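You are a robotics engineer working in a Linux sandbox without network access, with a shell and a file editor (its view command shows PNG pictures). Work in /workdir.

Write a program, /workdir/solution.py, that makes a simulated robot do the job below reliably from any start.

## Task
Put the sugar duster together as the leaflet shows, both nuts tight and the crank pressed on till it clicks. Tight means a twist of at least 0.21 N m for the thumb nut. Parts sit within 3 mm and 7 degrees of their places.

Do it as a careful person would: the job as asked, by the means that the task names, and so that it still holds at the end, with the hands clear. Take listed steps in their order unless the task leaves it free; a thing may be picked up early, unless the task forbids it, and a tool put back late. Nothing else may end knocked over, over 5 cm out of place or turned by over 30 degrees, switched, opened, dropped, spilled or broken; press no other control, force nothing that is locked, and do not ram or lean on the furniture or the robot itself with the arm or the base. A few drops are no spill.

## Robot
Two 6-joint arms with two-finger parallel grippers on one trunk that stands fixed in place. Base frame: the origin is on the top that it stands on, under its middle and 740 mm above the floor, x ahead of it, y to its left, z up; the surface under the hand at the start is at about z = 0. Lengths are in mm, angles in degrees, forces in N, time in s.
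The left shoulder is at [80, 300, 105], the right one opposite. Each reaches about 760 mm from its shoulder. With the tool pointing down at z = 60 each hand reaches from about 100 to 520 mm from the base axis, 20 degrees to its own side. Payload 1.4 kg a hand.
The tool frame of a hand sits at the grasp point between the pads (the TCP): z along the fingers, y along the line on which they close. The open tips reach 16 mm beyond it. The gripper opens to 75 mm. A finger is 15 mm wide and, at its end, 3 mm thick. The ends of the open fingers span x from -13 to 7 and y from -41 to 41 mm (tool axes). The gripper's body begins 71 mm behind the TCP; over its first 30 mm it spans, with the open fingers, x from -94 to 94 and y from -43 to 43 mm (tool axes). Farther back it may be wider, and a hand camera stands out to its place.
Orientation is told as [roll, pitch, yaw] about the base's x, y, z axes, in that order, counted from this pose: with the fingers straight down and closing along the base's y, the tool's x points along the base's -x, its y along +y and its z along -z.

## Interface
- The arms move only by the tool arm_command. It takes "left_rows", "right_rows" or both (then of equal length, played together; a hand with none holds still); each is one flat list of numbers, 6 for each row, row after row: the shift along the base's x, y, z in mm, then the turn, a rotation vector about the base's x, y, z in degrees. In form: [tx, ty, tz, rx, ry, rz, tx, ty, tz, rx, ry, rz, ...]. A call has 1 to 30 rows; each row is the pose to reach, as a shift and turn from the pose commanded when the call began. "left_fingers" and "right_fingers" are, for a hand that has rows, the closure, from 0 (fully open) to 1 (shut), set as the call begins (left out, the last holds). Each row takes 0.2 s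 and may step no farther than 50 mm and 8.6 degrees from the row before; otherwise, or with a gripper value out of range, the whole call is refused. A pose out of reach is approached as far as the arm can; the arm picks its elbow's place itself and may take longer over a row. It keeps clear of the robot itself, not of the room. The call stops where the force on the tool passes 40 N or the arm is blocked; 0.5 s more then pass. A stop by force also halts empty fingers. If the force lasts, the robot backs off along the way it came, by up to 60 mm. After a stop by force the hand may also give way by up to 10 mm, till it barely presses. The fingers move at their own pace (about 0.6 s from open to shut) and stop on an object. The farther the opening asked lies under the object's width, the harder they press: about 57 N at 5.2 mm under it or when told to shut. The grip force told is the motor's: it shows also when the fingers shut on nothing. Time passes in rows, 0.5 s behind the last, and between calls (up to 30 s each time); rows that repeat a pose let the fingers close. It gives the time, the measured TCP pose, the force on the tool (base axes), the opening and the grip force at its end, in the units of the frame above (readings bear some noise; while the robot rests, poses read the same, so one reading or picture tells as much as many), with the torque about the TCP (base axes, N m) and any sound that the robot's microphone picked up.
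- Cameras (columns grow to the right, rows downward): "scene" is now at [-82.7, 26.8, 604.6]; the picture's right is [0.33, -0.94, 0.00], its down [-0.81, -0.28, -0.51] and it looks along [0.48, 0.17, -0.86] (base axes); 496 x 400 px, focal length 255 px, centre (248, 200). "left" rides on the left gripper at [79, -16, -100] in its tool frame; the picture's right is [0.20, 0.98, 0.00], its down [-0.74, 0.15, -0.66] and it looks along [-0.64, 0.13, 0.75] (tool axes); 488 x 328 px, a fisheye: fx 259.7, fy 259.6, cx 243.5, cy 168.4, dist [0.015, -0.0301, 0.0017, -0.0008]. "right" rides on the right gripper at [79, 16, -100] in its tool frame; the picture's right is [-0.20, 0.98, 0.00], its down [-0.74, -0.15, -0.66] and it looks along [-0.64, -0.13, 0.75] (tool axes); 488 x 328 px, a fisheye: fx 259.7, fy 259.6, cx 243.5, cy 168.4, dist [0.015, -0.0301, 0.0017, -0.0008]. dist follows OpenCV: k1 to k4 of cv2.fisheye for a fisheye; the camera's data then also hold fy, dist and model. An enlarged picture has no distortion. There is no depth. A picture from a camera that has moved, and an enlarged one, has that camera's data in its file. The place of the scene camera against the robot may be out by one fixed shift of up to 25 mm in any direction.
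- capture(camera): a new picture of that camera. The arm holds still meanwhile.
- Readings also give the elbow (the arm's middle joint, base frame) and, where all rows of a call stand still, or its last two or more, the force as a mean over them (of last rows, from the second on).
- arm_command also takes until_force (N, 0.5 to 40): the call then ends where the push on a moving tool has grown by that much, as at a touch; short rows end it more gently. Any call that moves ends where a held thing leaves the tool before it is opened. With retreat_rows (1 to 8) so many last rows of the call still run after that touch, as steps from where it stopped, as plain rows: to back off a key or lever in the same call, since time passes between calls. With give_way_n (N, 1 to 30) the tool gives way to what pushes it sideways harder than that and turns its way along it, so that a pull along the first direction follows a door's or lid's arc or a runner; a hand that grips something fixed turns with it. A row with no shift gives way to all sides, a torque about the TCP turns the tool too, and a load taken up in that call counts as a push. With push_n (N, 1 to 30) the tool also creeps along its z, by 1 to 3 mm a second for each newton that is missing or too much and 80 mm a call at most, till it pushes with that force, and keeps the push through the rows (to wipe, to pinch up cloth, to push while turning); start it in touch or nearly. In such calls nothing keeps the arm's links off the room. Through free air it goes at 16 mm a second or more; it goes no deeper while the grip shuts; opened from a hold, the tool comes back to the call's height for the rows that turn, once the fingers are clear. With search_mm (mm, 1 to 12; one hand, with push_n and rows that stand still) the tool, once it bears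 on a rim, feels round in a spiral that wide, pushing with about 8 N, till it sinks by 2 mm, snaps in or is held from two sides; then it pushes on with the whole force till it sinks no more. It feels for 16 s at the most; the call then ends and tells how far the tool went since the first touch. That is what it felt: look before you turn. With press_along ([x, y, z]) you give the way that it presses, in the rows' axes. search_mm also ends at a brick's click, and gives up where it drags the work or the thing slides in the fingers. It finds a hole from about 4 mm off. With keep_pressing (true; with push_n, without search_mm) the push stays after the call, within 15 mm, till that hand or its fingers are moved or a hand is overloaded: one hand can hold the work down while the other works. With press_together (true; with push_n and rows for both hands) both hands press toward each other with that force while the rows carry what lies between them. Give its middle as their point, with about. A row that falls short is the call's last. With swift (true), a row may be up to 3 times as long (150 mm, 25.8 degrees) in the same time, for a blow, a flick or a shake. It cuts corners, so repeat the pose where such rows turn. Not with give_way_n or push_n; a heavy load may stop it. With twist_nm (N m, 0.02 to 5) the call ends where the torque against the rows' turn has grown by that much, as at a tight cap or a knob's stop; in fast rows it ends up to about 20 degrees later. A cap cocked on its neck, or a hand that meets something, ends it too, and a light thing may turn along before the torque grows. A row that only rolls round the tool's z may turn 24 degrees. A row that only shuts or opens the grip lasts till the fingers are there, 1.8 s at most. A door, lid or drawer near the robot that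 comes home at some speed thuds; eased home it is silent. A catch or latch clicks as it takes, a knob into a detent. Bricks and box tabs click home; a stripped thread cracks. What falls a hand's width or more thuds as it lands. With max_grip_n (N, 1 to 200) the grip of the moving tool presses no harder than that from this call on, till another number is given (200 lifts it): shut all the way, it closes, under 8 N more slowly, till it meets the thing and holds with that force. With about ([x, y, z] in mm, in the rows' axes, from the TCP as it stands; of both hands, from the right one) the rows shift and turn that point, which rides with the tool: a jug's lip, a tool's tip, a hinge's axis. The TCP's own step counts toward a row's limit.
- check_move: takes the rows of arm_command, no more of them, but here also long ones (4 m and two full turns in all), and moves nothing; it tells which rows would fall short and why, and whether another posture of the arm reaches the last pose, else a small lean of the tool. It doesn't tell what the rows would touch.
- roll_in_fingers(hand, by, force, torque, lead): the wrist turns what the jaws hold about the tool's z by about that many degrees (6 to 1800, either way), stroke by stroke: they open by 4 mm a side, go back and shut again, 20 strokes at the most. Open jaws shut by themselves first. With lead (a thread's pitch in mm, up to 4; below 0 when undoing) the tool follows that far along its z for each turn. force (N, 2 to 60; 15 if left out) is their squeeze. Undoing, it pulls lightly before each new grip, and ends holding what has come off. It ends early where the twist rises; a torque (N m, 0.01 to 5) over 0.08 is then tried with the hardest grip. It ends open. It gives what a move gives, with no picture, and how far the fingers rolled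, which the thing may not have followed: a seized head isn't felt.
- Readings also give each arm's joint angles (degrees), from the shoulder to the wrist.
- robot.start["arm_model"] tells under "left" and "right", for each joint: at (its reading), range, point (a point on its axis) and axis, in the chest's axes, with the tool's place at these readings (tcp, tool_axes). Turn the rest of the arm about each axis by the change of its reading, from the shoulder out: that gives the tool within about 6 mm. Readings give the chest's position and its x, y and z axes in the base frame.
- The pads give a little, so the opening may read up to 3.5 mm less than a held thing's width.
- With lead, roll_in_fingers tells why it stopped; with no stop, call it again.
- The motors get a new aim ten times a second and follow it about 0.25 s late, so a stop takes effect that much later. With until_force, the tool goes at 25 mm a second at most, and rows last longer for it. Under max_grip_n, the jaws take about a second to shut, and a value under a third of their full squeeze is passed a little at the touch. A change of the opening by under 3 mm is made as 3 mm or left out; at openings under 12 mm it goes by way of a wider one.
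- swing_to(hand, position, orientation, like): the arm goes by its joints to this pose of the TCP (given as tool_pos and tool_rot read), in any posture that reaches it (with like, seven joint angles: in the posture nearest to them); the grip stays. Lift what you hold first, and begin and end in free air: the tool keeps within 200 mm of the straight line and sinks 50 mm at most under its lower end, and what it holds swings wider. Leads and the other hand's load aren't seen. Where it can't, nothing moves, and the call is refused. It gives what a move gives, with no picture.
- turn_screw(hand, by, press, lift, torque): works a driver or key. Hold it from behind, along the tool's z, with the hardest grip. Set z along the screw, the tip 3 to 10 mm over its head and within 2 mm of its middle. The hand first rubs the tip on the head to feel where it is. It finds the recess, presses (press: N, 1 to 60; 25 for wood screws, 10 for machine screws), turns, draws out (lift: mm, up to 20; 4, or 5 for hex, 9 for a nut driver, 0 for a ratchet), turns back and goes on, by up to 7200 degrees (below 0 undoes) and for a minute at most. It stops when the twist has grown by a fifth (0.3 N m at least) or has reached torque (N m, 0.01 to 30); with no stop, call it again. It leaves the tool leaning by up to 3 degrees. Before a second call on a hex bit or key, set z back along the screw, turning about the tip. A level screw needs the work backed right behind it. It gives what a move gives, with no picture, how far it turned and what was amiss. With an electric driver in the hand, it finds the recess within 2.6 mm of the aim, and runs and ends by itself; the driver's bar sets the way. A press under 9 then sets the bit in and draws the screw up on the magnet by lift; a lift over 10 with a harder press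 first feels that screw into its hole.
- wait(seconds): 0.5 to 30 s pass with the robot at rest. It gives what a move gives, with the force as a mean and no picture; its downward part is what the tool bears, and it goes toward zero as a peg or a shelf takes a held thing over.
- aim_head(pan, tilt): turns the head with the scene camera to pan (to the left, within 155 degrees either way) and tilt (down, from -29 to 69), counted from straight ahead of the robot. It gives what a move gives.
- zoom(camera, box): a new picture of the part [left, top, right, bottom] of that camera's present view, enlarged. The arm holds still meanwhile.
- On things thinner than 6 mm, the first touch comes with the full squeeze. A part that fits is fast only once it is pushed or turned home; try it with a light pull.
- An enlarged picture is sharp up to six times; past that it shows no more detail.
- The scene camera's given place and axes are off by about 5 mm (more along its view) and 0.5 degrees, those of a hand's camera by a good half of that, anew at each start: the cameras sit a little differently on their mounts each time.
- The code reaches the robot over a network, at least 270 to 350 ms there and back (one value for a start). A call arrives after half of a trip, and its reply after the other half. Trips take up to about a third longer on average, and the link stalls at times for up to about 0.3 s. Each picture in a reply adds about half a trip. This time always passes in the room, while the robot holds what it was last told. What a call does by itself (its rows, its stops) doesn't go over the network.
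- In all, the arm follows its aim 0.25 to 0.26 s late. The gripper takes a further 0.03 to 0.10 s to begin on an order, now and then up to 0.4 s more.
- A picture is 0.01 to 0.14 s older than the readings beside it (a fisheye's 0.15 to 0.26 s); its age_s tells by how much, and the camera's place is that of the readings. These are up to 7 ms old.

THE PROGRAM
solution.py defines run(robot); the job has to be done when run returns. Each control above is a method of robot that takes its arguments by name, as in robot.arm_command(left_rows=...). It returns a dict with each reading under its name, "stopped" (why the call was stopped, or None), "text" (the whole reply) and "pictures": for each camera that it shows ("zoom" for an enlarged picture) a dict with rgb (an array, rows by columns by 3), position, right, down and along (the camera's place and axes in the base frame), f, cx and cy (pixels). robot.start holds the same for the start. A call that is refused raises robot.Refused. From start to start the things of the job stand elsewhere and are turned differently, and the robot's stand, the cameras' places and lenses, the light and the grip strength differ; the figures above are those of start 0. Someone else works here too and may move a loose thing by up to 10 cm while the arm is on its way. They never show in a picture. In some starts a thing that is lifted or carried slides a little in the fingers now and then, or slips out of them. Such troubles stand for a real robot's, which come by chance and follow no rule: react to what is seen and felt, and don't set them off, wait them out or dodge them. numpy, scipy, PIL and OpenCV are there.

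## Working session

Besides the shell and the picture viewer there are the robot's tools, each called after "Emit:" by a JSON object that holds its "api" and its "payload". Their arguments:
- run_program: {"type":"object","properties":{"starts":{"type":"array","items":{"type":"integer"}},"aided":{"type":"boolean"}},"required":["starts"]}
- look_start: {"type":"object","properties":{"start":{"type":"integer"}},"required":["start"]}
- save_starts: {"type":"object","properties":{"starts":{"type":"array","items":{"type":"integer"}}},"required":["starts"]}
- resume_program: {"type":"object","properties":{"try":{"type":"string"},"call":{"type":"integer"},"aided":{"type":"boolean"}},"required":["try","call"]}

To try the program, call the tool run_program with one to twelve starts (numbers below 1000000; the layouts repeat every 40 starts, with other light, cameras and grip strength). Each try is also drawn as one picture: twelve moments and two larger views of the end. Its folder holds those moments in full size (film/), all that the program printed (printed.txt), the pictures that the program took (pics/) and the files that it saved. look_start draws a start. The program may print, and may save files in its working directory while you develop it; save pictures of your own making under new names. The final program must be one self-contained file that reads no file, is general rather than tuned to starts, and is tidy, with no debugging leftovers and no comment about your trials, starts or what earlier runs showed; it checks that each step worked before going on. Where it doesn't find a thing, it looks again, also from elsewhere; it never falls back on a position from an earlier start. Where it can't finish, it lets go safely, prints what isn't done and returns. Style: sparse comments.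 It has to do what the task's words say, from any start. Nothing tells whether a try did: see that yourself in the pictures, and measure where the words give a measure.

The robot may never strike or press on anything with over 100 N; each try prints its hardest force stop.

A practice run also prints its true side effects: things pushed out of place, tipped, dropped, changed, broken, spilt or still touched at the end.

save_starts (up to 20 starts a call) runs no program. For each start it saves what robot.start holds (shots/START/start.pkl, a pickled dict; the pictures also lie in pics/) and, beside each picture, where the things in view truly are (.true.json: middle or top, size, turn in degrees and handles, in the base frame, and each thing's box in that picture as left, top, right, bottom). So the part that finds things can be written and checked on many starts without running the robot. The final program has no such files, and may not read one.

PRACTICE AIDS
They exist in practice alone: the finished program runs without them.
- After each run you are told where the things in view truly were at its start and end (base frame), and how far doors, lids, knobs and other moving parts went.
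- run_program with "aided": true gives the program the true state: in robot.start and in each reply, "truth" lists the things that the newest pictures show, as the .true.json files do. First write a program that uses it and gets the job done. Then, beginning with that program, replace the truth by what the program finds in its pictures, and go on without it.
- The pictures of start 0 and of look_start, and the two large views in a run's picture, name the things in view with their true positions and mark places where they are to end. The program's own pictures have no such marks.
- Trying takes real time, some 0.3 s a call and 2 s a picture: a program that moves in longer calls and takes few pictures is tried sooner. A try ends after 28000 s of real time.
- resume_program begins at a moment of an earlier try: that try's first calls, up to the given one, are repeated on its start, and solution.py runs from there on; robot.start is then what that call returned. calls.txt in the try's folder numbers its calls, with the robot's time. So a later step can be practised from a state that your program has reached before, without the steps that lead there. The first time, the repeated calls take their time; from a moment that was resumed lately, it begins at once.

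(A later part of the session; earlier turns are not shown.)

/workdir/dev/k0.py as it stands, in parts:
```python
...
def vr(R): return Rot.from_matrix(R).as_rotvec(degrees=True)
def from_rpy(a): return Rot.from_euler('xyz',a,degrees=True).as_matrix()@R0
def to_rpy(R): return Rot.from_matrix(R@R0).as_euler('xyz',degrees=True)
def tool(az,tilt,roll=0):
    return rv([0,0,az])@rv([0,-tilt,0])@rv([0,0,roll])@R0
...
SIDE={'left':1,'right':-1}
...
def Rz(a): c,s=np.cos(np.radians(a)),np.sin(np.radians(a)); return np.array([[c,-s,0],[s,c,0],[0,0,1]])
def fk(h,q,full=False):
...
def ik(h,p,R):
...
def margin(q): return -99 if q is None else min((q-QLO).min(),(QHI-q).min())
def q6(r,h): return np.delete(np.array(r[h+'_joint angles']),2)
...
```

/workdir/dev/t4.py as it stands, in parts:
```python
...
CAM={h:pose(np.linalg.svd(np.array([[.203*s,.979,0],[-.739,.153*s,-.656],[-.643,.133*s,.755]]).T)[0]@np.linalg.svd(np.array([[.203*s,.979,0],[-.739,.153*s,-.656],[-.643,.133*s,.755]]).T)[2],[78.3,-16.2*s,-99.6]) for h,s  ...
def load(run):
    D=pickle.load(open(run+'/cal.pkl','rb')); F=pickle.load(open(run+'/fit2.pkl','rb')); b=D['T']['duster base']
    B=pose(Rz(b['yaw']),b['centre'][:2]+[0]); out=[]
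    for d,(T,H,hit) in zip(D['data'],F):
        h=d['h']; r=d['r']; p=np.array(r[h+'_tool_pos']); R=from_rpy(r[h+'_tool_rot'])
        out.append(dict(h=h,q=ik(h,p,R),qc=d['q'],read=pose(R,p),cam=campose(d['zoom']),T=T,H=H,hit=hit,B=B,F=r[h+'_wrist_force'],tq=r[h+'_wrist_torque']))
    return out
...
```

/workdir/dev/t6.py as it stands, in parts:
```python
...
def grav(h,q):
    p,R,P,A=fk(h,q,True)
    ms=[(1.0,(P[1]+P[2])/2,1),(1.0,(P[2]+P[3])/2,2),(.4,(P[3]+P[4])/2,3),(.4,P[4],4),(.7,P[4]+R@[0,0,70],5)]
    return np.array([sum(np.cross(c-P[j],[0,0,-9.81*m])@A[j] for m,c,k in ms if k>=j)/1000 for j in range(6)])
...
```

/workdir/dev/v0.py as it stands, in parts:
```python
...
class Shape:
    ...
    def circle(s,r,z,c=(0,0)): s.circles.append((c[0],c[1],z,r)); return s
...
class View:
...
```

View /workdir/m1.png

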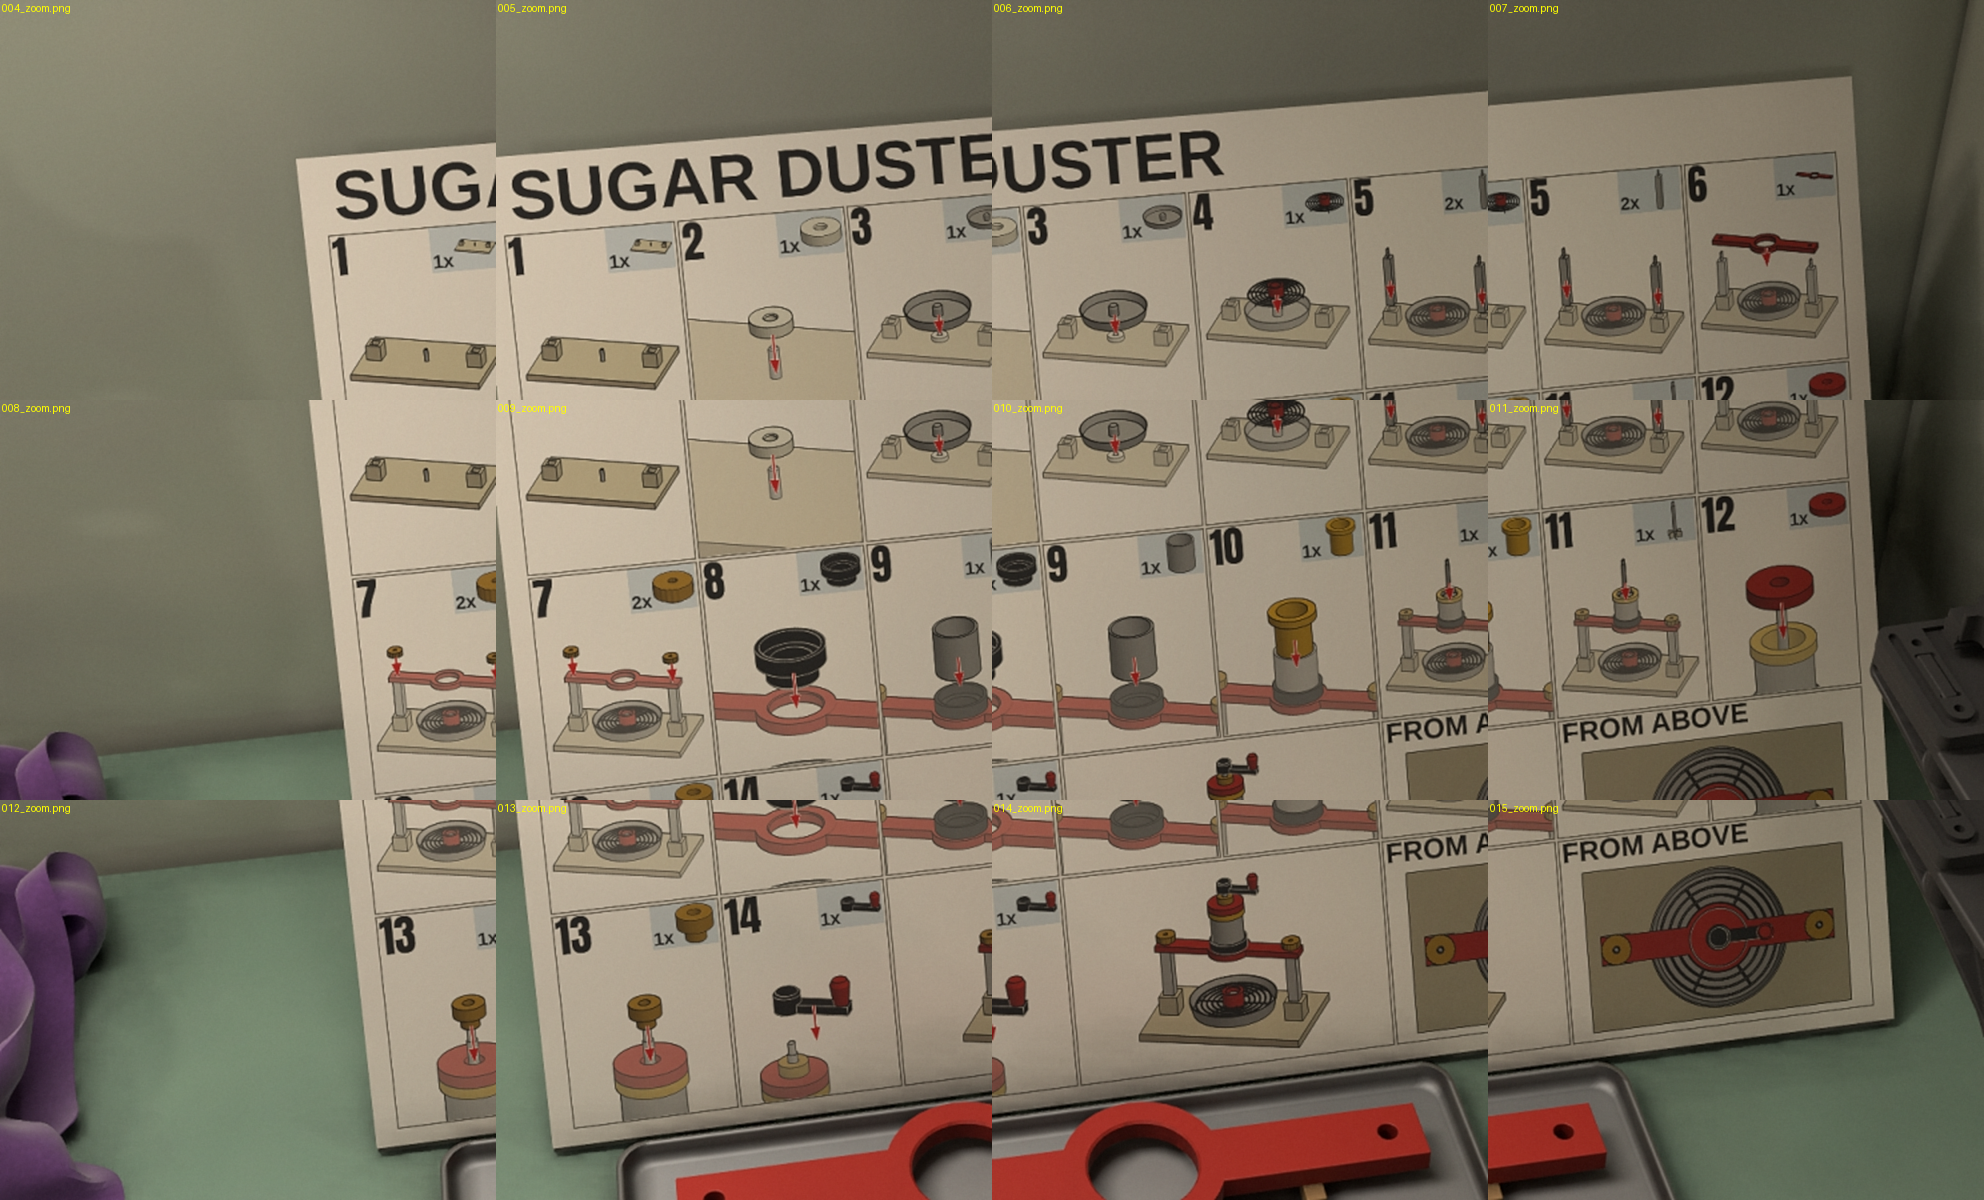

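```bash
cd /workdir/dev; cat t2.py | head -8; cat > t11.py <<'E'
from k0 import *
import pickle
np.set_printoptions(precision=2,suppress=True,linewidth=160)
from t6 import grav
for run in ['005_start1','005_start4','009_start1','009_start3','009_start8']:
    D=pickle.load(open('../runs/'+run+'/cal.pkl','rb'))['data']
    for h in SIDE:
        E=[];Tq=[];G=[]
        for d in D:
            if d['h']!=h: continue
            r=d['r']; p=np.array(r[h+'_tool_pos']); R=from_rpy(r[h+'_tool_rot']); q=ik(h,p,R)
            _,_,P,A=fk(h,q,True); F=np.array(r[h+'_wrist_force']); M=np.array(r[h+'_wrist_torque'])
            Tq.append([A[j]@(np.cross((p-P[j])/1000,F)+M) for j in range(6)]); E.append(np.radians(d['q']-q)); G.append(grav(h,q))
        E=np.array(E);Tq=np.array(Tq);G=np.array(G)
        out=[]
        for j in range(6):
            X=np.c_[E[:,j],np.ones(len(E))]; c=np.linalg.lstsq(X,Tq[:,j],rcond=None)[0]; out.append('%.1f %.2f (%.2f/%.2f)'%(c[0],c[1],(Tq[:,j]-X@c).std(),Tq[:,j].std()))
        print(run,h,' | '.join(out))
for t in (0,10,20,25,30,35,40,45,55):
    s=''
    for z in (12,40,130,160,200,230,255,280):
        ds=[d for d in range(60,800,5) if margin(ik('left',np.array([60+d,300,z]),tool(0,t)))>3 and ik('left',np.array([60+d,300,z]),tool(0,t))[2]>24]
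        s+=' z%d:%s'%(z,'%d-%d'%(ds[0],ds[-1]) if ds else '-')
    print(t,s)
E
cd ..; python3 dev/t11.py 2>&1 | tail -30 || true; cd dev; python3 t11.py
```

```text
import sys; sys.path.insert(0,'/workdir/dev')
from k0 import *
from v0 import *
import pickle,time
from PIL import Image
np.set_printoptions(precision=2,suppress=True,linewidth=150)
def base(t=12,sx=100,so=14,si=8.5,top=44,pr=4,pt=38):
    s=Shape().box(125,75,0,t).rect(125,75,t).cyl(pr,t,pt).side(pr,t,pt-2)
Traceback (most recent call last):
  File "/workdir/dev/t11.py", line 6, in <module>
    D=pickle.load(open('../runs/'+run+'/cal.pkl','rb'))['data']
                  ~~~~^^^^^^^^^^^^^^^^^^^^^^^^^^^^^^^^
FileNotFoundError: [Errno 2] No such file or directory: '../runs/005_start1/cal.pkl'
005_start1 left -5.4 -0.08 (0.29/0.33) | 18.9 0.13 (0.47/0.56) | -35.8 0.28 (1.03/1.42) | 12.3 0.18 (0.73/0.84) | 3.6 0.10 (0.16/0.22) | -0.9 -0.04 (0.10/0.11)
005_start1 right -2.4 0.02 (0.44/0.44) | 14.0 0.02 (0.65/0.82) | -30.6 -0.26 (1.44/1.96) | 19.4 -0.13 (1.02/1.47) | -1.6 0.01 (0.16/0.17) | 0.2 -0.01 (0.13/0.13)
005_start4 left -3.5 0.11 (0.45/0.45) | 20.2 0.13 (0.56/0.79) | -30.9 0.26 (1.56/1.91) | 21.7 0.21 (1.09/1.34) | -0.2 0.03 (0.17/0.17) | -0.8 0.02 (0.16/0.17)
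005_start4 right 4.0 0.07 (0.39/0.40) | 5.8 0.17 (0.57/0.59) | -36.8 0.21 (1.09/1.58) | 14.1 0.09 (0.77/1.00) | 1.6 0.02 (0.12/0.13) | -0.6 0.00 (0.08/0.09)
009_start1 left 6.0 -0.01 (0.15/0.15) | 11.3 0.17 (0.27/0.27) | -52.8 0.07 (0.50/0.54) | 7.2 0.07 (0.35/0.35) | -10.0 -0.02 (0.10/0.10) | -2.8 -0.01 (0.06/0.06)
009_start1 right 84.4 -0.04 (0.25/0.27) | 107.9 0.49 (0.44/0.51) | 7.4 0.25 (0.83/0.83) | -22.0 0.08 (0.59/0.59) | -0.2 0.02 (0.10/0.10) | -8.5 -0.01 (0.08/0.08)
009_start3 left 3.7 -0.02 (0.16/0.16) | -29.8 0.10 (0.27/0.29) | -91.8 -0.05 (0.47/0.55) | 42.7 0.10 (0.33/0.34) | 1.4 0.00 (0.08/0.08) | -3.8 -0.01 (0.06/0.06)
009_start3 right -8.0 0.13 (0.26/0.26) | -18.6 0.28 (0.41/0.41) | -3.7 0.49 (0.77/0.77) | 27.2 0.31 (0.59/0.59) | 2.9 -0.02 (0.08/0.08) | 3.9 0.01 (0.09/0.09)
009_start8 left 25.5 0.07 (0.16/0.17) | -1.0 0.03 (0.24/0.24) | -51.9 -0.06 (0.44/0.49) | 30.7 -0.00 (0.33/0.34) | -26.8 -0.06 (0.12/0.14) | 5.4 0.01 (0.06/0.06)
009_start8 right -11.0 -0.01 (0.26/0.26) | 58.8 0.34 (0.37/0.45) | -84.7 -0.05 (0.63/0.82) | 59.7 0.13 (0.51/0.56) | 7.9 0.02 (0.09/0.09) | -4.5 0.03 (0.08/0.08)
0  z12:60-465 z40:60-450 z130:95-360 z160:165-285 z200:- z230:- z255:- z280:-
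10  z12:60-505 z40:60-500 z130:75-440 z160:110-405 z200:205-310 z230:- z255:- z280:-
20  z12:60-550 z40:60-540 z130:65-500 z160:85-480 z200:130-435 z230:185-380 z255:- z280:-
25  z12:60-575 z40:60-565 z130:60-520 z160:75-505 z200:110-470 z230:150-435 z255:200-385 z280:-
30  z12:65-595 z40:60-585 z130:60-545 z160:70-525 z200:95-500 z230:125-470 z255:160-440 z280:210-390
35  z12:90-615 z40:75-610 z130:60-570 z160:65-550 z200:85-525 z230:105-500 z255:130-475 z280:165-445
40  z12:115-640 z40:100-630 z130:75-595 z160:75-575 z200:75-550 z230:90-525 z255:110-505 z280:135-475
45  z12:135-660 z40:125-650 z130:90-620 z160:90-600 z200:90-575 z230:90-555 z255:90-530 z280:110-505
55  z12:250-695 z40:170-690 z130:115-665 z160:115-650 z200:115-625 z230:115-605 z255:115-590 z280:115-565
```

```bash
cd /workdir; cat > dev/e6.py <<'E'
import pickle
def run(robot):
    T={}
    for t in robot.start['truth']: T.setdefault(t['name'],t)
    rng=np.random.default_rng(1); log=[]; qc={}; Q={}
    c=np.array(T['duster base']['centre']); h='left' if c[1]>0 else 'right'; o='left' if h=='right' else 'right'
    def take(r,tag):
        p=np.array(r[h+'_tool_pos']); R=from_rpy(r[h+'_tool_rot']); Q[h]=ik(h,p,R)
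        log.append(dict(tag=tag,t=r['time_s'],qc=qc[h].copy(),q=Q[h],qr=q6(r,h),p=p,F=r[h+'_wrist_force'],M=r[h+'_wrist_torque'],st=r['stopped'])); return r
    def swing(q):
        p,R=fk(h,q); r=robot.swing_to(hand=h,position=list(map(float,p)),orientation=list(map(float,to_rpy(R))),like=list(map(float,np.insert(q,2,0)))); qc[h]=q; take(r,'swing')
    def cmd(seq,tag,**k):
        p0,Rs=fk(h,qc[h]); r=robot.arm_command(**{h+'_rows':[float(x) for q in seq for p,R in [fk(h,q)] for x in np.r_[p-p0,vr(R@Rs.T)]]},**k); qc[h]=np.array(seq[-1]); return take(r,tag)
    az=np.degrees(np.arctan2(c[1]-300*SIDE[h],c[0]-60))
    for tilt,z in ((0,110),(33,240)):
        q0=ik(h,np.array([c[0],c[1],z]),tool(az,tilt)); swing(q0)
        for k in range(2): take(robot.wait(seconds=1),'wait')
        band=np.array([.4,1.2,.5,.7,.7,.7])
        for sg in (1,-1):
            for a in (0.5,1,1.25,1.5,1.75,2,2.5,3):
                cmd([q0+sg*a*band*[1,1,-1,1,1,1]],'ramp')
            for k in range(3): take(robot.wait(seconds=1),'wait')
        up=band.copy(); dn=-band.copy(); p0,R=fk(h,q0)
        for k in range(14):
            d=rng.normal(size=3); d*=rng.choice([1,3,8])/np.linalg.norm(d); qd=ik(h,p0+d,R)
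            for it in range(3):
                q=Q[h].copy(); e=qd-q; mid=(up+dn)/2
                x=np.where(e>.04,qd+up,np.where(e<-.04,qd+dn,q+mid))
                cmd([x,x,x],'fine'); log[-1]['qd']=qd; log[-1]['it']=it
                m=Q[h]-q; lag=x-Q[h]
                up=np.where(e>.04,np.where(m>.1,lag,np.maximum(up,lag)),up); dn=np.where(e<-.04,np.where(m<-.1,lag,np.minimum(dn,lag)),dn)
    yaw=np.radians(T['duster base']['yaw']); spot=c+45*np.array([-np.sin(yaw),np.cos(yaw),0])*(-1 if -np.sin(yaw)>0 else 1)
    for tilt in (0,25):
        R=tool(az,tilt); at=lambda z:ik(h,np.r_[spot[:2],z],R)
        swing(at(110)); cmd([at(z) for z in (90,70,50)],'down',**{h+'_fingers':1})
        for z in (42,36,30,25,20,15,10,5,0,-5,-10,-20): 
            if cmd([at(z)]*4,'press%d'%tilt)['stopped']: break
        cmd([at(z) for z in (10,30,50,80,110)],'up')
    pickle.dump((h,log),open('log.pkl','wb'))
E
cat dev/k0.py dev/e6.py > solution.py
```

```text
(no output)
```

Emit:
{"api": "run_program", "payload": {"starts": [1,3], "aided": true}}

```text
start 1: the program ran to its end; ended at 240 s after 164 calls; force stops 0; side effects: none; picture: runs/010_start1/film.png
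truly, at the start (base frame, mm): duster base middle [346.0, 91.0, 22.0], turned -98.0 degrees; bearing ring middle [272.0, 264.0, 9.0], turned -169.0 degrees; catch pan middle [292.0, 450.0, 16.0], turned -90.0 degrees; wire grid middle [448.0, 450.0, 17.0], turned -90.0 degrees; hopper bridge middle [488.0, -210.0, 17.0], turned -90.0 degrees; square column middle [495.0, 345.0, 66.0], turned -90.0 degrees; square column middle [495.0, 290.0, 66.0], turned -90.0 degrees; spout collar middle [164.0, -352.0, 15.0], turned -79.0 degrees; hopper tube middle [145.0, -144.0, 26.0], turned 131.0 degrees; sieve cup middle [254.0, -250.0, 32.0], turned -13.0 degrees; stirring paddle middle [361.0, -126.0, 49.0], turned -126.0 degrees; hopper lid middle [343.0, -203.0, 12.0], turned 125.0 degrees; shaft bush middle [356.0, -278.0, 14.0], turned -178.0 degrees; thumb nut middle [325.0, 320.0, 11.0], turned -90.0 degrees; thumb nut middle [368.0, 310.0, 11.0], turned 107.0 degrees; crank handle middle [427.0, -180.0, 19.0], turned 86.0 degrees
truly, at the end (base frame, mm): duster base middle [346.0, 91.0, 22.0], turned -98.0 degrees; bearing ring middle [272.0, 264.0, 9.0], turned -169.0 degrees; catch pan middle [292.0, 450.0, 16.0], turned -90.0 degrees; wire grid middle [448.0, 450.0, 17.0], turned -90.0 degrees; hopper bridge middle [488.0, -210.0, 17.0], turned -90.0 degrees; square column middle [495.0, 345.0, 66.0], turned -90.0 degrees; square column middle [495.0, 290.0, 66.0], turned -90.0 degrees; spout collar middle [164.0, -352.0, 15.0], turned -79.0 degrees; hopper tube middle [145.0, -144.0, 26.0], turned 131.0 degrees; sieve cup middle [254.0, -250.0, 32.0], turned -13.0 degrees; stirring paddle middle [361.0, -126.0, 49.0], turned -126.0 degrees; hopper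 lid middle [343.0, -203.0, 12.0], turned 125.0 degrees; shaft bush middle [356.0, -278.0, 14.0], turned -178.0 degrees; thumb nut middle [325.0, 320.0, 11.0], turned -90.0 degrees; thumb nut middle [368.0, 310.0, 11.0], turned 107.0 degrees; crank handle middle [427.0, -180.0, 19.0], turned 86.0 degrees

start 3: the program ran to its end; ended at 245 s after 164 calls; force stops 1, the hardest at 43 N; side effects: none; picture: runs/010_start3/film.png
truly, at the start (base frame, mm): duster base middle [353.0, 97.0, 22.0], turned -89.0 degrees; bearing ring middle [170.0, 285.0, 5.0], turned 141.0 degrees; catch pan middle [300.0, 431.0, 16.0], turned -101.0 degrees; wire grid middle [453.0, 451.0, 17.0], turned -89.0 degrees; hopper bridge middle [488.0, -210.0, 17.0], turned -90.0 degrees; square column middle [501.0, 346.0, 66.0], turned -89.0 degrees; square column middle [502.0, 291.0, 66.0], turned -89.0 degrees; spout collar middle [304.0, -379.0, 15.0], turned 44.0 degrees; hopper tube middle [177.0, -322.0, 26.0], turned -166.0 degrees; sieve cup middle [103.0, -130.0, 28.0], turned 90.0 degrees; stirring paddle middle [352.0, -97.0, 49.0], turned -84.0 degrees; hopper lid middle [333.0, -198.0, 12.0], turned 81.0 degrees; shaft bush middle [425.0, -279.0, 14.0], turned -70.0 degrees; thumb nut middle [332.0, 320.0, 11.0], turned -89.0 degrees; thumb nut middle [445.0, 362.0, 11.0], turned -179.0 degrees; crank handle middle [407.0, -156.0, 19.0], turned -71.0 degrees
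truly, at the end (base frame, mm): duster base middle [353.0, 97.0, 22.0], turned -89.0 degrees; bearing ring middle [170.0, 285.0, 5.0], turned 141.0 degrees; catch pan middle [300.0, 431.0, 16.0], turned -101.0 degrees; wire grid middle [453.0, 451.0, 17.0], turned -89.0 degrees; hopper bridge middle [488.0, -210.0, 17.0], turned -90.0 degrees; square column middle [501.0, 346.0, 66.0], turned -89.0 degrees; square column middle [502.0, 291.0, 66.0], turned -89.0 degrees; spout collar middle [304.0, -379.0, 15.0], turned 44.0 degrees; hopper tube middle [177.0, -322.0, 26.0], turned -166.0 degrees; sieve cup middle [103.0, -130.0, 28.0], turned 90.0 degrees; stirring paddle middle [352.0, -97.0, 49.0], turned -84.0 degrees; hopper lid middle [333.0, -198.0, 12.0], turned 81.0 degrees; shaft bush middle [425.0, -279.0, 14.0], turned -70.0 degrees; thumb nut middle [332.0, 320.0, 11.0], turned -89.0 degrees; thumb nut middle [445.0, 362.0, 11.0], turned -179.0 degrees; crank handle middle [407.0, -156.0, 19.0], turned -71.0 degrees
```

```bash
cd /workdir/dev; cat > t12.py <<'E'
from k0 import *
import pickle
np.set_printoptions(precision=2,suppress=True,linewidth=190,formatter={'float':lambda x:'%5.2f'%x})
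for run in ['010_start1','010_start3']:
    h,L=pickle.load(open('../runs/'+run+'/log.pkl','rb'))
    if run[-1]=='1':
      for d in L[:23]: print(d['tag'],'%.1f'%d['t'],'e',d['qc']-d['q'],'q',d['q']-L[0]['qc'],np.array(d['F']))
    F=[d for d in L if d['tag']=='fine']
    for half in (F[:42],F[42:]):
      for it in range(3):
        E=np.array([d['p']-fk(h,d['qd'])[0] for d in half[6:] if d['it']==it]); print(it,'rms',np.sqrt((E**2).mean(0)),np.sqrt((np.array([d['q']-d['qd'] for d in half[6:] if d['it']==it])**2).mean(0)))
    for d in L:
        if d['tag'][:5]=='press':
            p=d['p'];q=d['q'];_,_,P,A=fk(h,q,True);Fo=np.array(d['F']);M=np.array(d['M'])
            tq=np.array([A[j]@(np.cross((p-P[j])/1000,Fo)+M) for j in range(6)])
            print(d['tag'],'zc %.0f'%fk(h,d['qc'])[0][2],p.round(1),'F',Fo,'e',(d['qc']-q)[1:4],'tq',tq[1:4],d['st'] or '')
E
python3 t12.py
```

```text
swing 1.3 e [-0.40  0.88 -1.03  0.25  0.60  0.04] q [ 0.40 -0.88  1.03 -0.25 -0.60 -0.04] [-5.80  3.20 -2.30]
wait 3.2 e [-0.27  0.86 -0.76  0.20  0.50 -0.03] q [ 0.27 -0.86  0.76 -0.20 -0.50  0.03] [-5.20  3.00 -1.90]
wait 5.0 e [-0.26  0.82 -0.70  0.18  0.50 -0.01] q [ 0.26 -0.82  0.70 -0.18 -0.50  0.01] [-4.80  2.50 -2.10]
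ramp 6.1 e [-0.09  1.40 -0.92  0.52  0.75  0.30] q [ 0.29 -0.80  0.67 -0.17 -0.40  0.05] [-5.20  3.30 -2.10]
ramp 7.2 e [ 0.01  0.97 -0.80  0.43  0.70  0.65] q [ 0.39  0.23  0.30  0.27 -0.00  0.05] [-5.60  4.60 -3.00]
ramp 8.2 e [ 0.07  1.25 -0.92  0.62  0.78  0.69] q [ 0.43  0.25  0.30  0.26  0.10  0.19] [-4.80  3.00 -2.00]
ramp 9.3 e [ 0.03  1.19 -0.83  0.64  0.56  0.72] q [ 0.57  0.61  0.08  0.41  0.49  0.33] [-4.40  3.90 -1.70]
ramp 10.4 e [ 0.16  1.28 -0.86  0.62  0.74  0.73] q [ 0.54  0.82 -0.01  0.60  0.49  0.50] [-3.60  3.30 -0.70]
ramp 11.5 e [ 0.22  0.89 -0.69  0.49  0.83  0.66] q [ 0.58  1.51 -0.31  0.91  0.57  0.74] [-5.80  5.20 -2.00]
ramp 12.6 e [ 0.42  1.38 -0.86  0.77  0.89  0.61] q [ 0.58  1.62 -0.39  0.98  0.86  1.14] [-3.50  4.50 -0.60]
ramp 13.6 e [ 0.44  1.16 -0.98  0.69  0.89  0.48] q [ 0.76  2.44 -0.52  1.41  1.21  1.62] [-5.10  5.00 -3.00]
wait 15.5 e [ 0.40  1.15 -0.96  0.67  0.80  0.44] q [ 0.80  2.45 -0.54  1.43  1.30  1.66] [-5.90  6.00 -1.90]
wait 17.3 e [ 0.37  1.23 -1.05  0.78  0.79  0.42] q [ 0.83  2.37 -0.45  1.32  1.31  1.68] [-4.60  4.80 -2.90]
wait 19.2 e [ 0.37  1.19 -0.97  0.74  0.79  0.41] q [ 0.83  2.41 -0.53  1.36  1.31  1.69] [-5.10  4.40 -1.90]
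ramp 20.2 e [-0.63 -1.97  0.70 -0.94 -1.03 -1.04] q [ 0.43  1.37 -0.45  0.59  0.68  0.69] [ 4.20 -4.20  1.50]
ramp 21.3 e [-0.64 -1.67  0.78 -0.61 -0.90 -0.69] q [ 0.24  0.47 -0.28 -0.09  0.20 -0.01] [ 4.80 -3.70  2.50]
ramp 22.4 e [-0.37 -1.58  0.82 -0.69 -0.67 -0.61] q [-0.13  0.08 -0.20 -0.18 -0.20 -0.27] [ 5.60 -6.30  2.50]
ramp 23.5 e [-0.46 -1.35  0.27 -0.32 -0.74 -0.57] q [-0.14 -0.45  0.48 -0.73 -0.31 -0.48] [ 6.10 -5.90  1.90]
ramp 24.6 e [-0.47 -1.48  0.34 -0.31 -0.92 -0.65] q [-0.23 -0.62  0.53 -0.91 -0.31 -0.57] [ 4.10 -4.50  1.60]
ramp 25.8 e [-0.28 -1.39  0.44 -0.46 -0.68 -0.74] q [-0.52 -1.01  0.56 -0.94 -0.72 -0.66] [ 4.50 -4.50  1.10]
ramp 26.9 e [-0.40 -1.39  0.64 -0.77 -0.91 -0.51] q [-0.60 -1.61  0.61 -0.98 -0.84 -1.24] [ 5.90 -4.60  2.90]
ramp 27.9 e [-0.32 -1.12  0.51 -0.72 -0.72 -0.48] q [-0.88 -2.48  0.99 -1.38 -1.38 -1.62] [ 5.30 -4.40  1.80]
wait 29.8 e [-0.32 -1.01  0.38 -0.61 -0.71 -0.38] q [-0.88 -2.59  1.12 -1.49 -1.39 -1.72] [ 3.80 -3.50  0.50]
0 rms [ 1.31  0.99  1.73] [ 0.11  0.36  0.40  0.30  0.05  0.16]
1 rms [ 1.28  0.94  0.72] [ 0.12  0.25  0.35  0.14  0.06  0.15]
2 rms [ 1.10  0.72  0.75] [ 0.07  0.18  0.30  0.17  0.07  0.14]
0 rms [ 0.62  0.71  1.24] [ 0.15  0.22  0.33  0.23  0.17  0.22]
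1 rms [ 1.06  0.93  0.89] [ 0.16  0.20  0.28  0.26  0.10  0.14]
2 rms [ 0.62  0.65  0.66] [ 0.08  0.13  0.20  0.20  0.15  0.13]
press0 zc 42 [304.00 98.30 49.30] F [ 1.40  0.70  2.00] e [ 0.85  0.67 -0.75] tq [-0.58 -0.55 -0.02] 
press0 zc 36 [304.60 97.80 43.70] F [ 0.40  0.20  2.00] e [ 0.75  0.92 -0.89] tq [-0.53 -0.38  0.11] 
press0 zc 30 [304.30 97.70 37.30] F [ 0.20  0.00  1.90] e [ 0.79  0.77 -0.78] tq [-0.55 -0.40  0.07] 
press0 zc 25 [304.40 97.50 32.60] F [ 0.60 -0.20  2.30] e [ 0.80  0.83 -0.85] tq [-0.66 -0.58  0.02] 
press0 zc 20 [304.40 97.60 31.10] F [ 1.50  0.40  5.90] e [ 1.17  1.17 -1.46] tq [-1.76 -1.41  0.08] 
press0 zc 15 [304.30 97.50 30.90] F [ 3.20 -0.60  9.60] e [ 1.55  1.79 -2.46] tq [-2.97 -2.73 -0.20] 
press0 zc 10 [304.30 97.50 30.70] F [ 2.70 -1.80 12.40] e [ 1.94  2.40 -3.46] tq [-3.81 -3.39 -0.17] 
press0 zc 5 [304.30 97.30 30.50] F [ 4.10 -1.70 15.10] e [ 2.51  2.80 -4.23] tq [-4.71 -4.28 -0.33] 
press0 zc 0 [304.40 97.50 30.30] F [ 2.50 -1.50 17.50] e [ 3.13  3.12 -4.97] tq [-5.29 -4.30  0.11] 
press0 zc -5 [304.10 97.30 30.20] F [ 2.70 -0.20 21.90] e [ 3.79  3.42 -5.73] tq [-6.56 -5.01  0.41] 
press0 zc -10 [304.30 97.50 30.00] F [ 1.30  0.20 23.20] e [ 4.43  3.72 -6.47] tq [-6.83 -4.85  0.77] 
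press0 zc -20 [302.50 98.50 28.60] F [ 0.60 -0.80 28.00] e [ 5.76  3.98 -8.05] tq [-8.20 -5.82  0.94] 
press25 zc 42 [301.70 96.70 47.60] F [ 1.90 -0.20  1.70] e [ 0.76  0.47 -0.70] tq [-0.53 -0.96 -0.42] 
press25 zc 36 [301.90 96.50 41.60] F [ 0.00  0.60  2.30] e [ 0.73  0.50 -0.70] tq [-0.55 -0.45  0.06] 
press25 zc 30 [302.10 96.60 35.40] F [ 1.00  0.30  3.30] e [ 0.72  0.47 -0.66] tq [-0.96 -1.11 -0.29] 
press25 zc 25 [302.60 95.70 30.50] F [-0.40 -0.10  2.60] e [ 0.63  0.57 -0.56] tq [-0.63 -0.55  0.02] 
press25 zc 20 [302.50 96.00 28.70] F [-1.00  1.30  6.90] e [ 1.03  0.96 -1.36] tq [-1.86 -1.41  0.01] 
press25 zc 15 [302.50 95.80 28.60] F [ 0.30  1.10 11.80] e [ 1.54  1.68 -2.59] tq [-3.36 -3.19 -0.54] 
press25 zc 10 [302.40 95.80 28.40] F [-1.80  3.50 15.10] e [ 2.34  2.01 -3.41] tq [-4.11 -3.11 -0.03] 
press25 zc 5 [302.20 95.70 28.30] F [-3.20  3.60 18.50] e [ 3.10  2.43 -4.40] tq [-4.98 -3.69  0.05] 
press25 zc -0 [302.20 95.70 28.10] F [-5.00  5.30 22.90] e [ 3.94  2.72 -5.23] tq [-6.10 -4.17  0.30] 
press25 zc -5 [301.40 96.20 25.10] F [-6.70  6.60 26.40] e [ 4.42  2.80 -5.88] tq [-6.97 -4.45  0.53] 
press25 zc -10 [301.40 96.10 24.90] F [-7.40  6.80 28.30] e [ 5.06  3.39 -7.12] tq [-7.45 -4.75  0.59] 
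press25 zc -20 [301.60 96.10 24.70] F [-10.40  9.50 37.70] e [ 6.83  4.01 -9.01] tq [-9.94 -6.22  0.79] 
0 rms [ 1.19  0.91  1.53] [ 0.10  0.22  0.34  0.28  0.07  0.21]
1 rms [ 1.17  0.69  1.43] [ 0.13  0.19  0.31  0.31  0.07  0.15]
2 rms [ 1.15  0.75  1.45] [ 0.07  0.13  0.35  0.33  0.06  0.10]
0 rms [ 0.86  0.64  1.75] [ 0.16  0.17  0.44  0.29  0.12  0.12]
1 rms [ 0.90  0.56  1.21] [ 0.11  0.16  0.33  0.21  0.11  0.12]
2 rms [ 0.48  0.69  1.20] [ 0.10  0.17  0.25  0.16  0.11  0.07]
press0 zc 42 [310.60 94.60 50.60] F [ 1.00  0.10  2.40] e [ 0.77  1.11 -0.86] tq [-0.70 -0.64 -0.01] 
press0 zc 36 [310.40 94.00 45.30] F [-0.10 -0.10  2.20] e [ 0.98  1.00 -0.77] tq [-0.62 -0.39  0.14] 
press0 zc 30 [311.10 94.00 38.30] F [ 0.30  0.00  2.30] e [ 0.76  1.07 -0.72] tq [-0.68 -0.50  0.07] 
press0 zc 25 [311.00 93.80 33.20] F [ 0.10  0.10  2.60] e [ 0.78  1.03 -0.69] tq [-0.75 -0.49  0.14] 
press0 zc 20 [311.00 93.50 30.50] F [ 0.20 -0.50  5.70] e [ 0.92  1.38 -1.18] tq [-1.71 -1.23  0.18] 
press0 zc 15 [311.20 93.60 30.20] F [ 1.50 -0.60  9.00] e [ 1.26  2.02 -2.17] tq [-2.83 -2.27  0.01] 
press0 zc 10 [310.90 93.40 29.90] F [ 2.40 -1.50 11.90] e [ 1.66  2.58 -3.13] tq [-3.83 -3.27 -0.20] 
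press0 zc 5 [310.90 93.60 29.60] F [ 3.50 -2.30 14.10] e [ 2.27  2.89 -3.84] tq [-4.55 -4.10 -0.40] 
press0 zc -0 [310.80 93.40 29.30] F [ 2.50 -2.00 15.70] e [ 3.04  2.98 -4.30] tq [-4.99 -4.17 -0.16] 
press0 zc -5 [310.90 93.50 29.00] F [ 2.00 -2.30 19.10] e [ 3.47  3.52 -5.26] tq [-6.03 -4.81  0.00] 
press0 zc -10 [310.50 93.30 28.70] F [ 2.50 -0.40 22.90] e [ 4.23  3.62 -5.83] tq [-7.04 -5.27  0.39] 
press0 zc -20 [309.60 94.10 27.00] F [ 1.50 -0.40 25.60] e [ 5.35  4.07 -7.39] tq [-7.74 -5.52  0.71] 
press25 zc 42 [309.30 95.10 49.00] F [-0.50  0.30  2.50] e [ 0.69  0.83 -0.89] tq [-0.67 -0.52  0.03] 
press25 zc 36 [309.40 94.70 43.60] F [ 0.30 -0.30  3.60] e [ 0.79  0.86 -0.92] tq [-1.06 -1.16 -0.27] 
press25 zc 30 [309.70 94.70 37.10] F [ 0.10  1.00  2.20] e [ 0.73  0.80 -0.81] tq [-0.58 -0.42  0.04] 
press25 zc 25 [309.60 94.40 36.30] F [-0.20  0.20  7.50] e [ 1.20  1.34 -1.71] tq [-2.08 -1.97 -0.25] 
press25 zc 20 [309.30 94.10 36.00] F [-0.30  0.80 11.80] e [ 1.70  2.00 -2.88] tq [-3.33 -3.07 -0.40] 
press25 zc 15 [309.60 94.20 35.70] F [-2.00  1.50 16.10] e [ 2.33  2.48 -3.78] tq [-4.43 -3.69 -0.19] 
press25 zc 10 [309.40 94.10 35.50] F [-3.10  3.20 18.80] e [ 3.13  2.78 -4.59] tq [-5.10 -3.84  0.08] 
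press25 zc 5 [309.20 94.10 35.00] F [-4.60  3.30 22.30] e [ 3.78  3.23 -5.59] tq [-5.98 -4.40  0.21] 
press25 zc 0 [308.90 94.20 33.80] F [-6.00  5.70 25.50] e [ 4.51  3.40 -6.29] tq [-6.71 -4.44  0.63] 
press25 zc -5 [308.50 94.60 31.70] F [-6.40  5.60 28.30] e [ 4.99  3.69 -7.16] tq [-7.55 -5.18  0.47] 
press25 zc -10 [308.40 94.60 31.30] F [-8.40  6.30 32.40] e [ 5.87  3.89 -7.94] tq [-8.56 -5.68  0.69] 
press25 zc -20 [310.40 93.90 31.80] F [-8.10  6.40 26.90] e [ 7.31  4.97 -9.93] tq [-7.05 -4.24  0.88] stopped in row 3 (left hand): the force on the tool passed its limit at 43 N (the readings are from after the stop); the commanded pose is now the measured one
```

```bash
cd /workdir
cd dev; cat t7.py; cat > t13.py <<'E'
from k0 import *
import json,pickle,glob,collections
names=collections.Counter()
for s in range(20):
    T={}
    for f in glob.glob('../shots/%d/pics/*.true.json'%s):
        for t in json.load(open(f))['things']: T.setdefault((t['name'],tuple(t['centre'])),t)
    names.update(set(k[0] for k in T))
    g=lambda n:[t for k,t in T.items() if k[0]==n]
    out=''
    for a,b in (('hopper tray','hopper bridge'),('hopper tray','assembly leaflet'),('hopper tray','leaflet'),('pan tray','square column'),('hopper tray','duster base'),('hopper tray','pan tray')):
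        for A in g(a):
            for B in g(b):
                d=Rz(-A['yaw']-90)@(np.array(B['centre'])-A['centre']); out+=' %s(%d,%d,%d)'%(b.split()[-1],d[0],d[1],(B['yaw']-A['yaw']+180)%360-180)
    print(s,[(t['centre'][:2],t['yaw']) for t in g('hopper tray')],out)
print(names)
E
python3 t13.py
```

```text
from t2 import *
for run in sys.argv[1:]:
  L=pickle.load(open(run+'/log.pkl','rb'))
  for h in SIDE:
    print(run,h)
    for tag in sorted(set(l[0] for l in L)):
        E=[];Q=[]
        for t,qc,r in L:
            if t==tag:
                p,R=fk(h,qc[h]); pr=np.array(r[h+'_tool_pos']); Rr=from_rpy(r[h+'_tool_rot']); A=Rz(SIDE[h]*qc[h][0]); E.append(np.r_[A@(pr-p),A@vr(Rr@R.T)]); Q.append(q6(r,h)-qc[h])
        print(' ',tag,np.mean(E,0)[:3],np.std(E,0),'q',np.mean(Q,0),np.std(Q,0))
0 [([370.0, -110.0], -90.0)]  bridge(118,0,0) column(125,-45,0) base(-45,292,8) tray(0,600,0)
1 [] 
2 [([370.0, -110.0], -90.0)]  bridge(118,0,0) column(125,-45,0) base(-49,293,-12) tray(0,600,0)
3 [] 
4 [] 
5 [] 
6 [] 
7 []  column(125,-45,0)
8 [([370.0, -210.0], -90.0)]  bridge(118,0,0) base(-26,303,-2)
9 [] 
10 [] 
11 [([370.0, -110.0], -90.0)]  bridge(118,0,0) base(-44,298,13)
12 [] 
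13 [] 
14 [] 
15 [] 
16 [] 
17 [] 
18 [] 
19 []  column(124,-45,0) column(124,-100,0)
Counter({'thumb nut': 20, 'catch pan': 20, 'square column': 20, 'hopper bridge': 20, 'duster base': 20, 'wire grid': 20, 'hopper tube': 20, 'crank handle': 20, 'sieve cup': 20, 'shaft bush': 20, 'hopper lid': 20, 'stirring paddle': 20, 'spout collar': 19, 'bearing ring': 16, 'hopper tray': 4, 'pan tray': 4, 'napkin': 1})
```

```bash
cd /workdir/dev; cat > t14.py <<'E'
from t4 import *
ims=[]
D=pickle.load(open('../runs/009_start1/cal.pkl','rb'))
for h in SIDE:
    ds=[d for d in D['data'] if d['h']==h]; ds.sort(key=lambda d:d['zoom']['f']); d=ds[0]
    v=View(d['zoom']); im=cv2.resize((255*(v.rgb/255.)**.5).astype(np.uint8),None,fx=2,fy=2,interpolation=cv2.INTER_CUBIC); Ti=inv(CAM[h])
    for s in (1,-1):
        for x in range(-20,11,5):
            for z in range(-30,21,5):
                u=v.px(app(Ti,[x,s*37.5,z])); cv2.circle(im,tuple(((u+.5)*2).astype(int)),3 if x==0 and z==0 else 1,(255,0,0) if x==0 or z==0 else (0,255,255),-1)
    ims.append(im)
Image.fromarray(np.hstack(ims)).save('../m1.png')
E
python3 t14.py
```

```text
(no output)
```

View /workdir/m1.png

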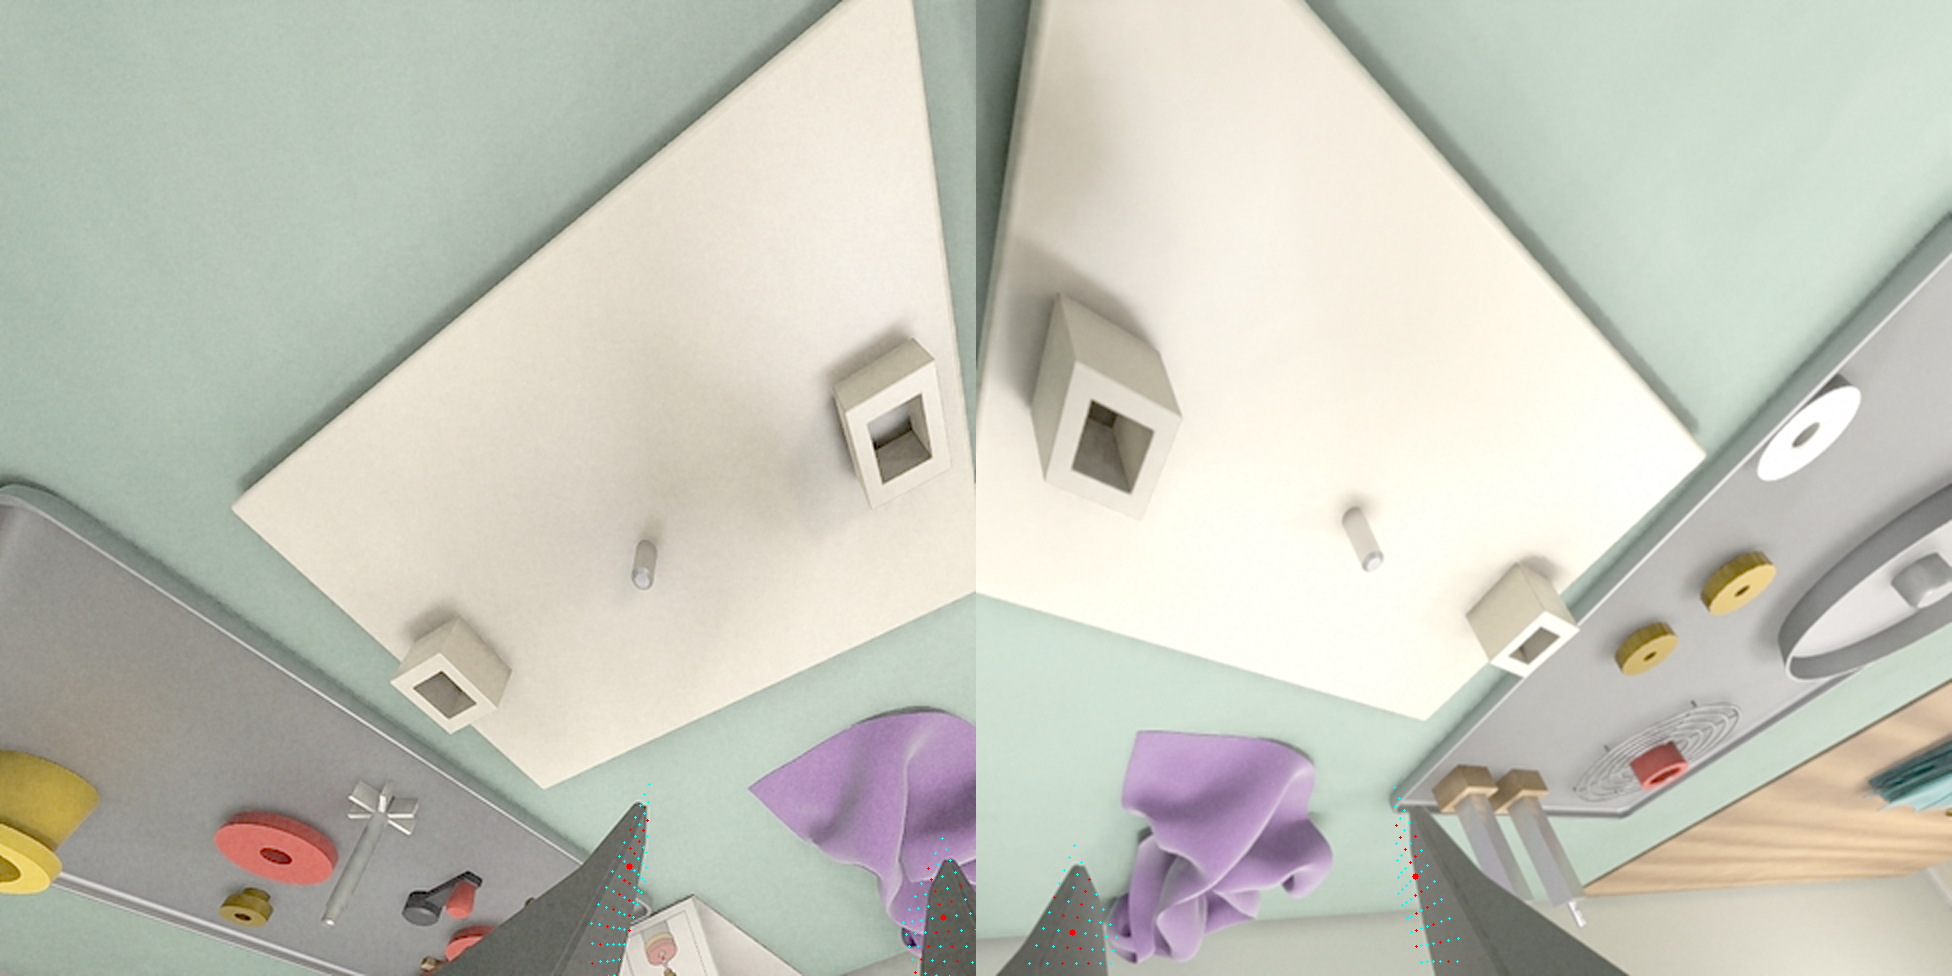

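```bash
cd /workdir/dev; cat > t15.py <<'E'
from t4 import *
ims=[]
G=pickle.load(open('../runs/009_start1/grip.pkl','rb')); print(len(G))
for pic,r in G:
    ims.append(cv2.resize((255*(np.asarray(pic['rgb'])/255.)**.45).astype(np.uint8),None,fx=1.9,fy=1.9,interpolation=cv2.INTER_CUBIC)); print(pic['f'],np.linalg.norm(np.array(pic['position'])-r['left_tool_pos']))
Image.fromarray(np.vstack([np.hstack(ims[i:i+2]) for i in range(0,len(ims),2)])).save('../m1.png')
E
python3 t15.py
```

```text
2
602.7 484.2935679936292
602.7 484.14082661969337
```

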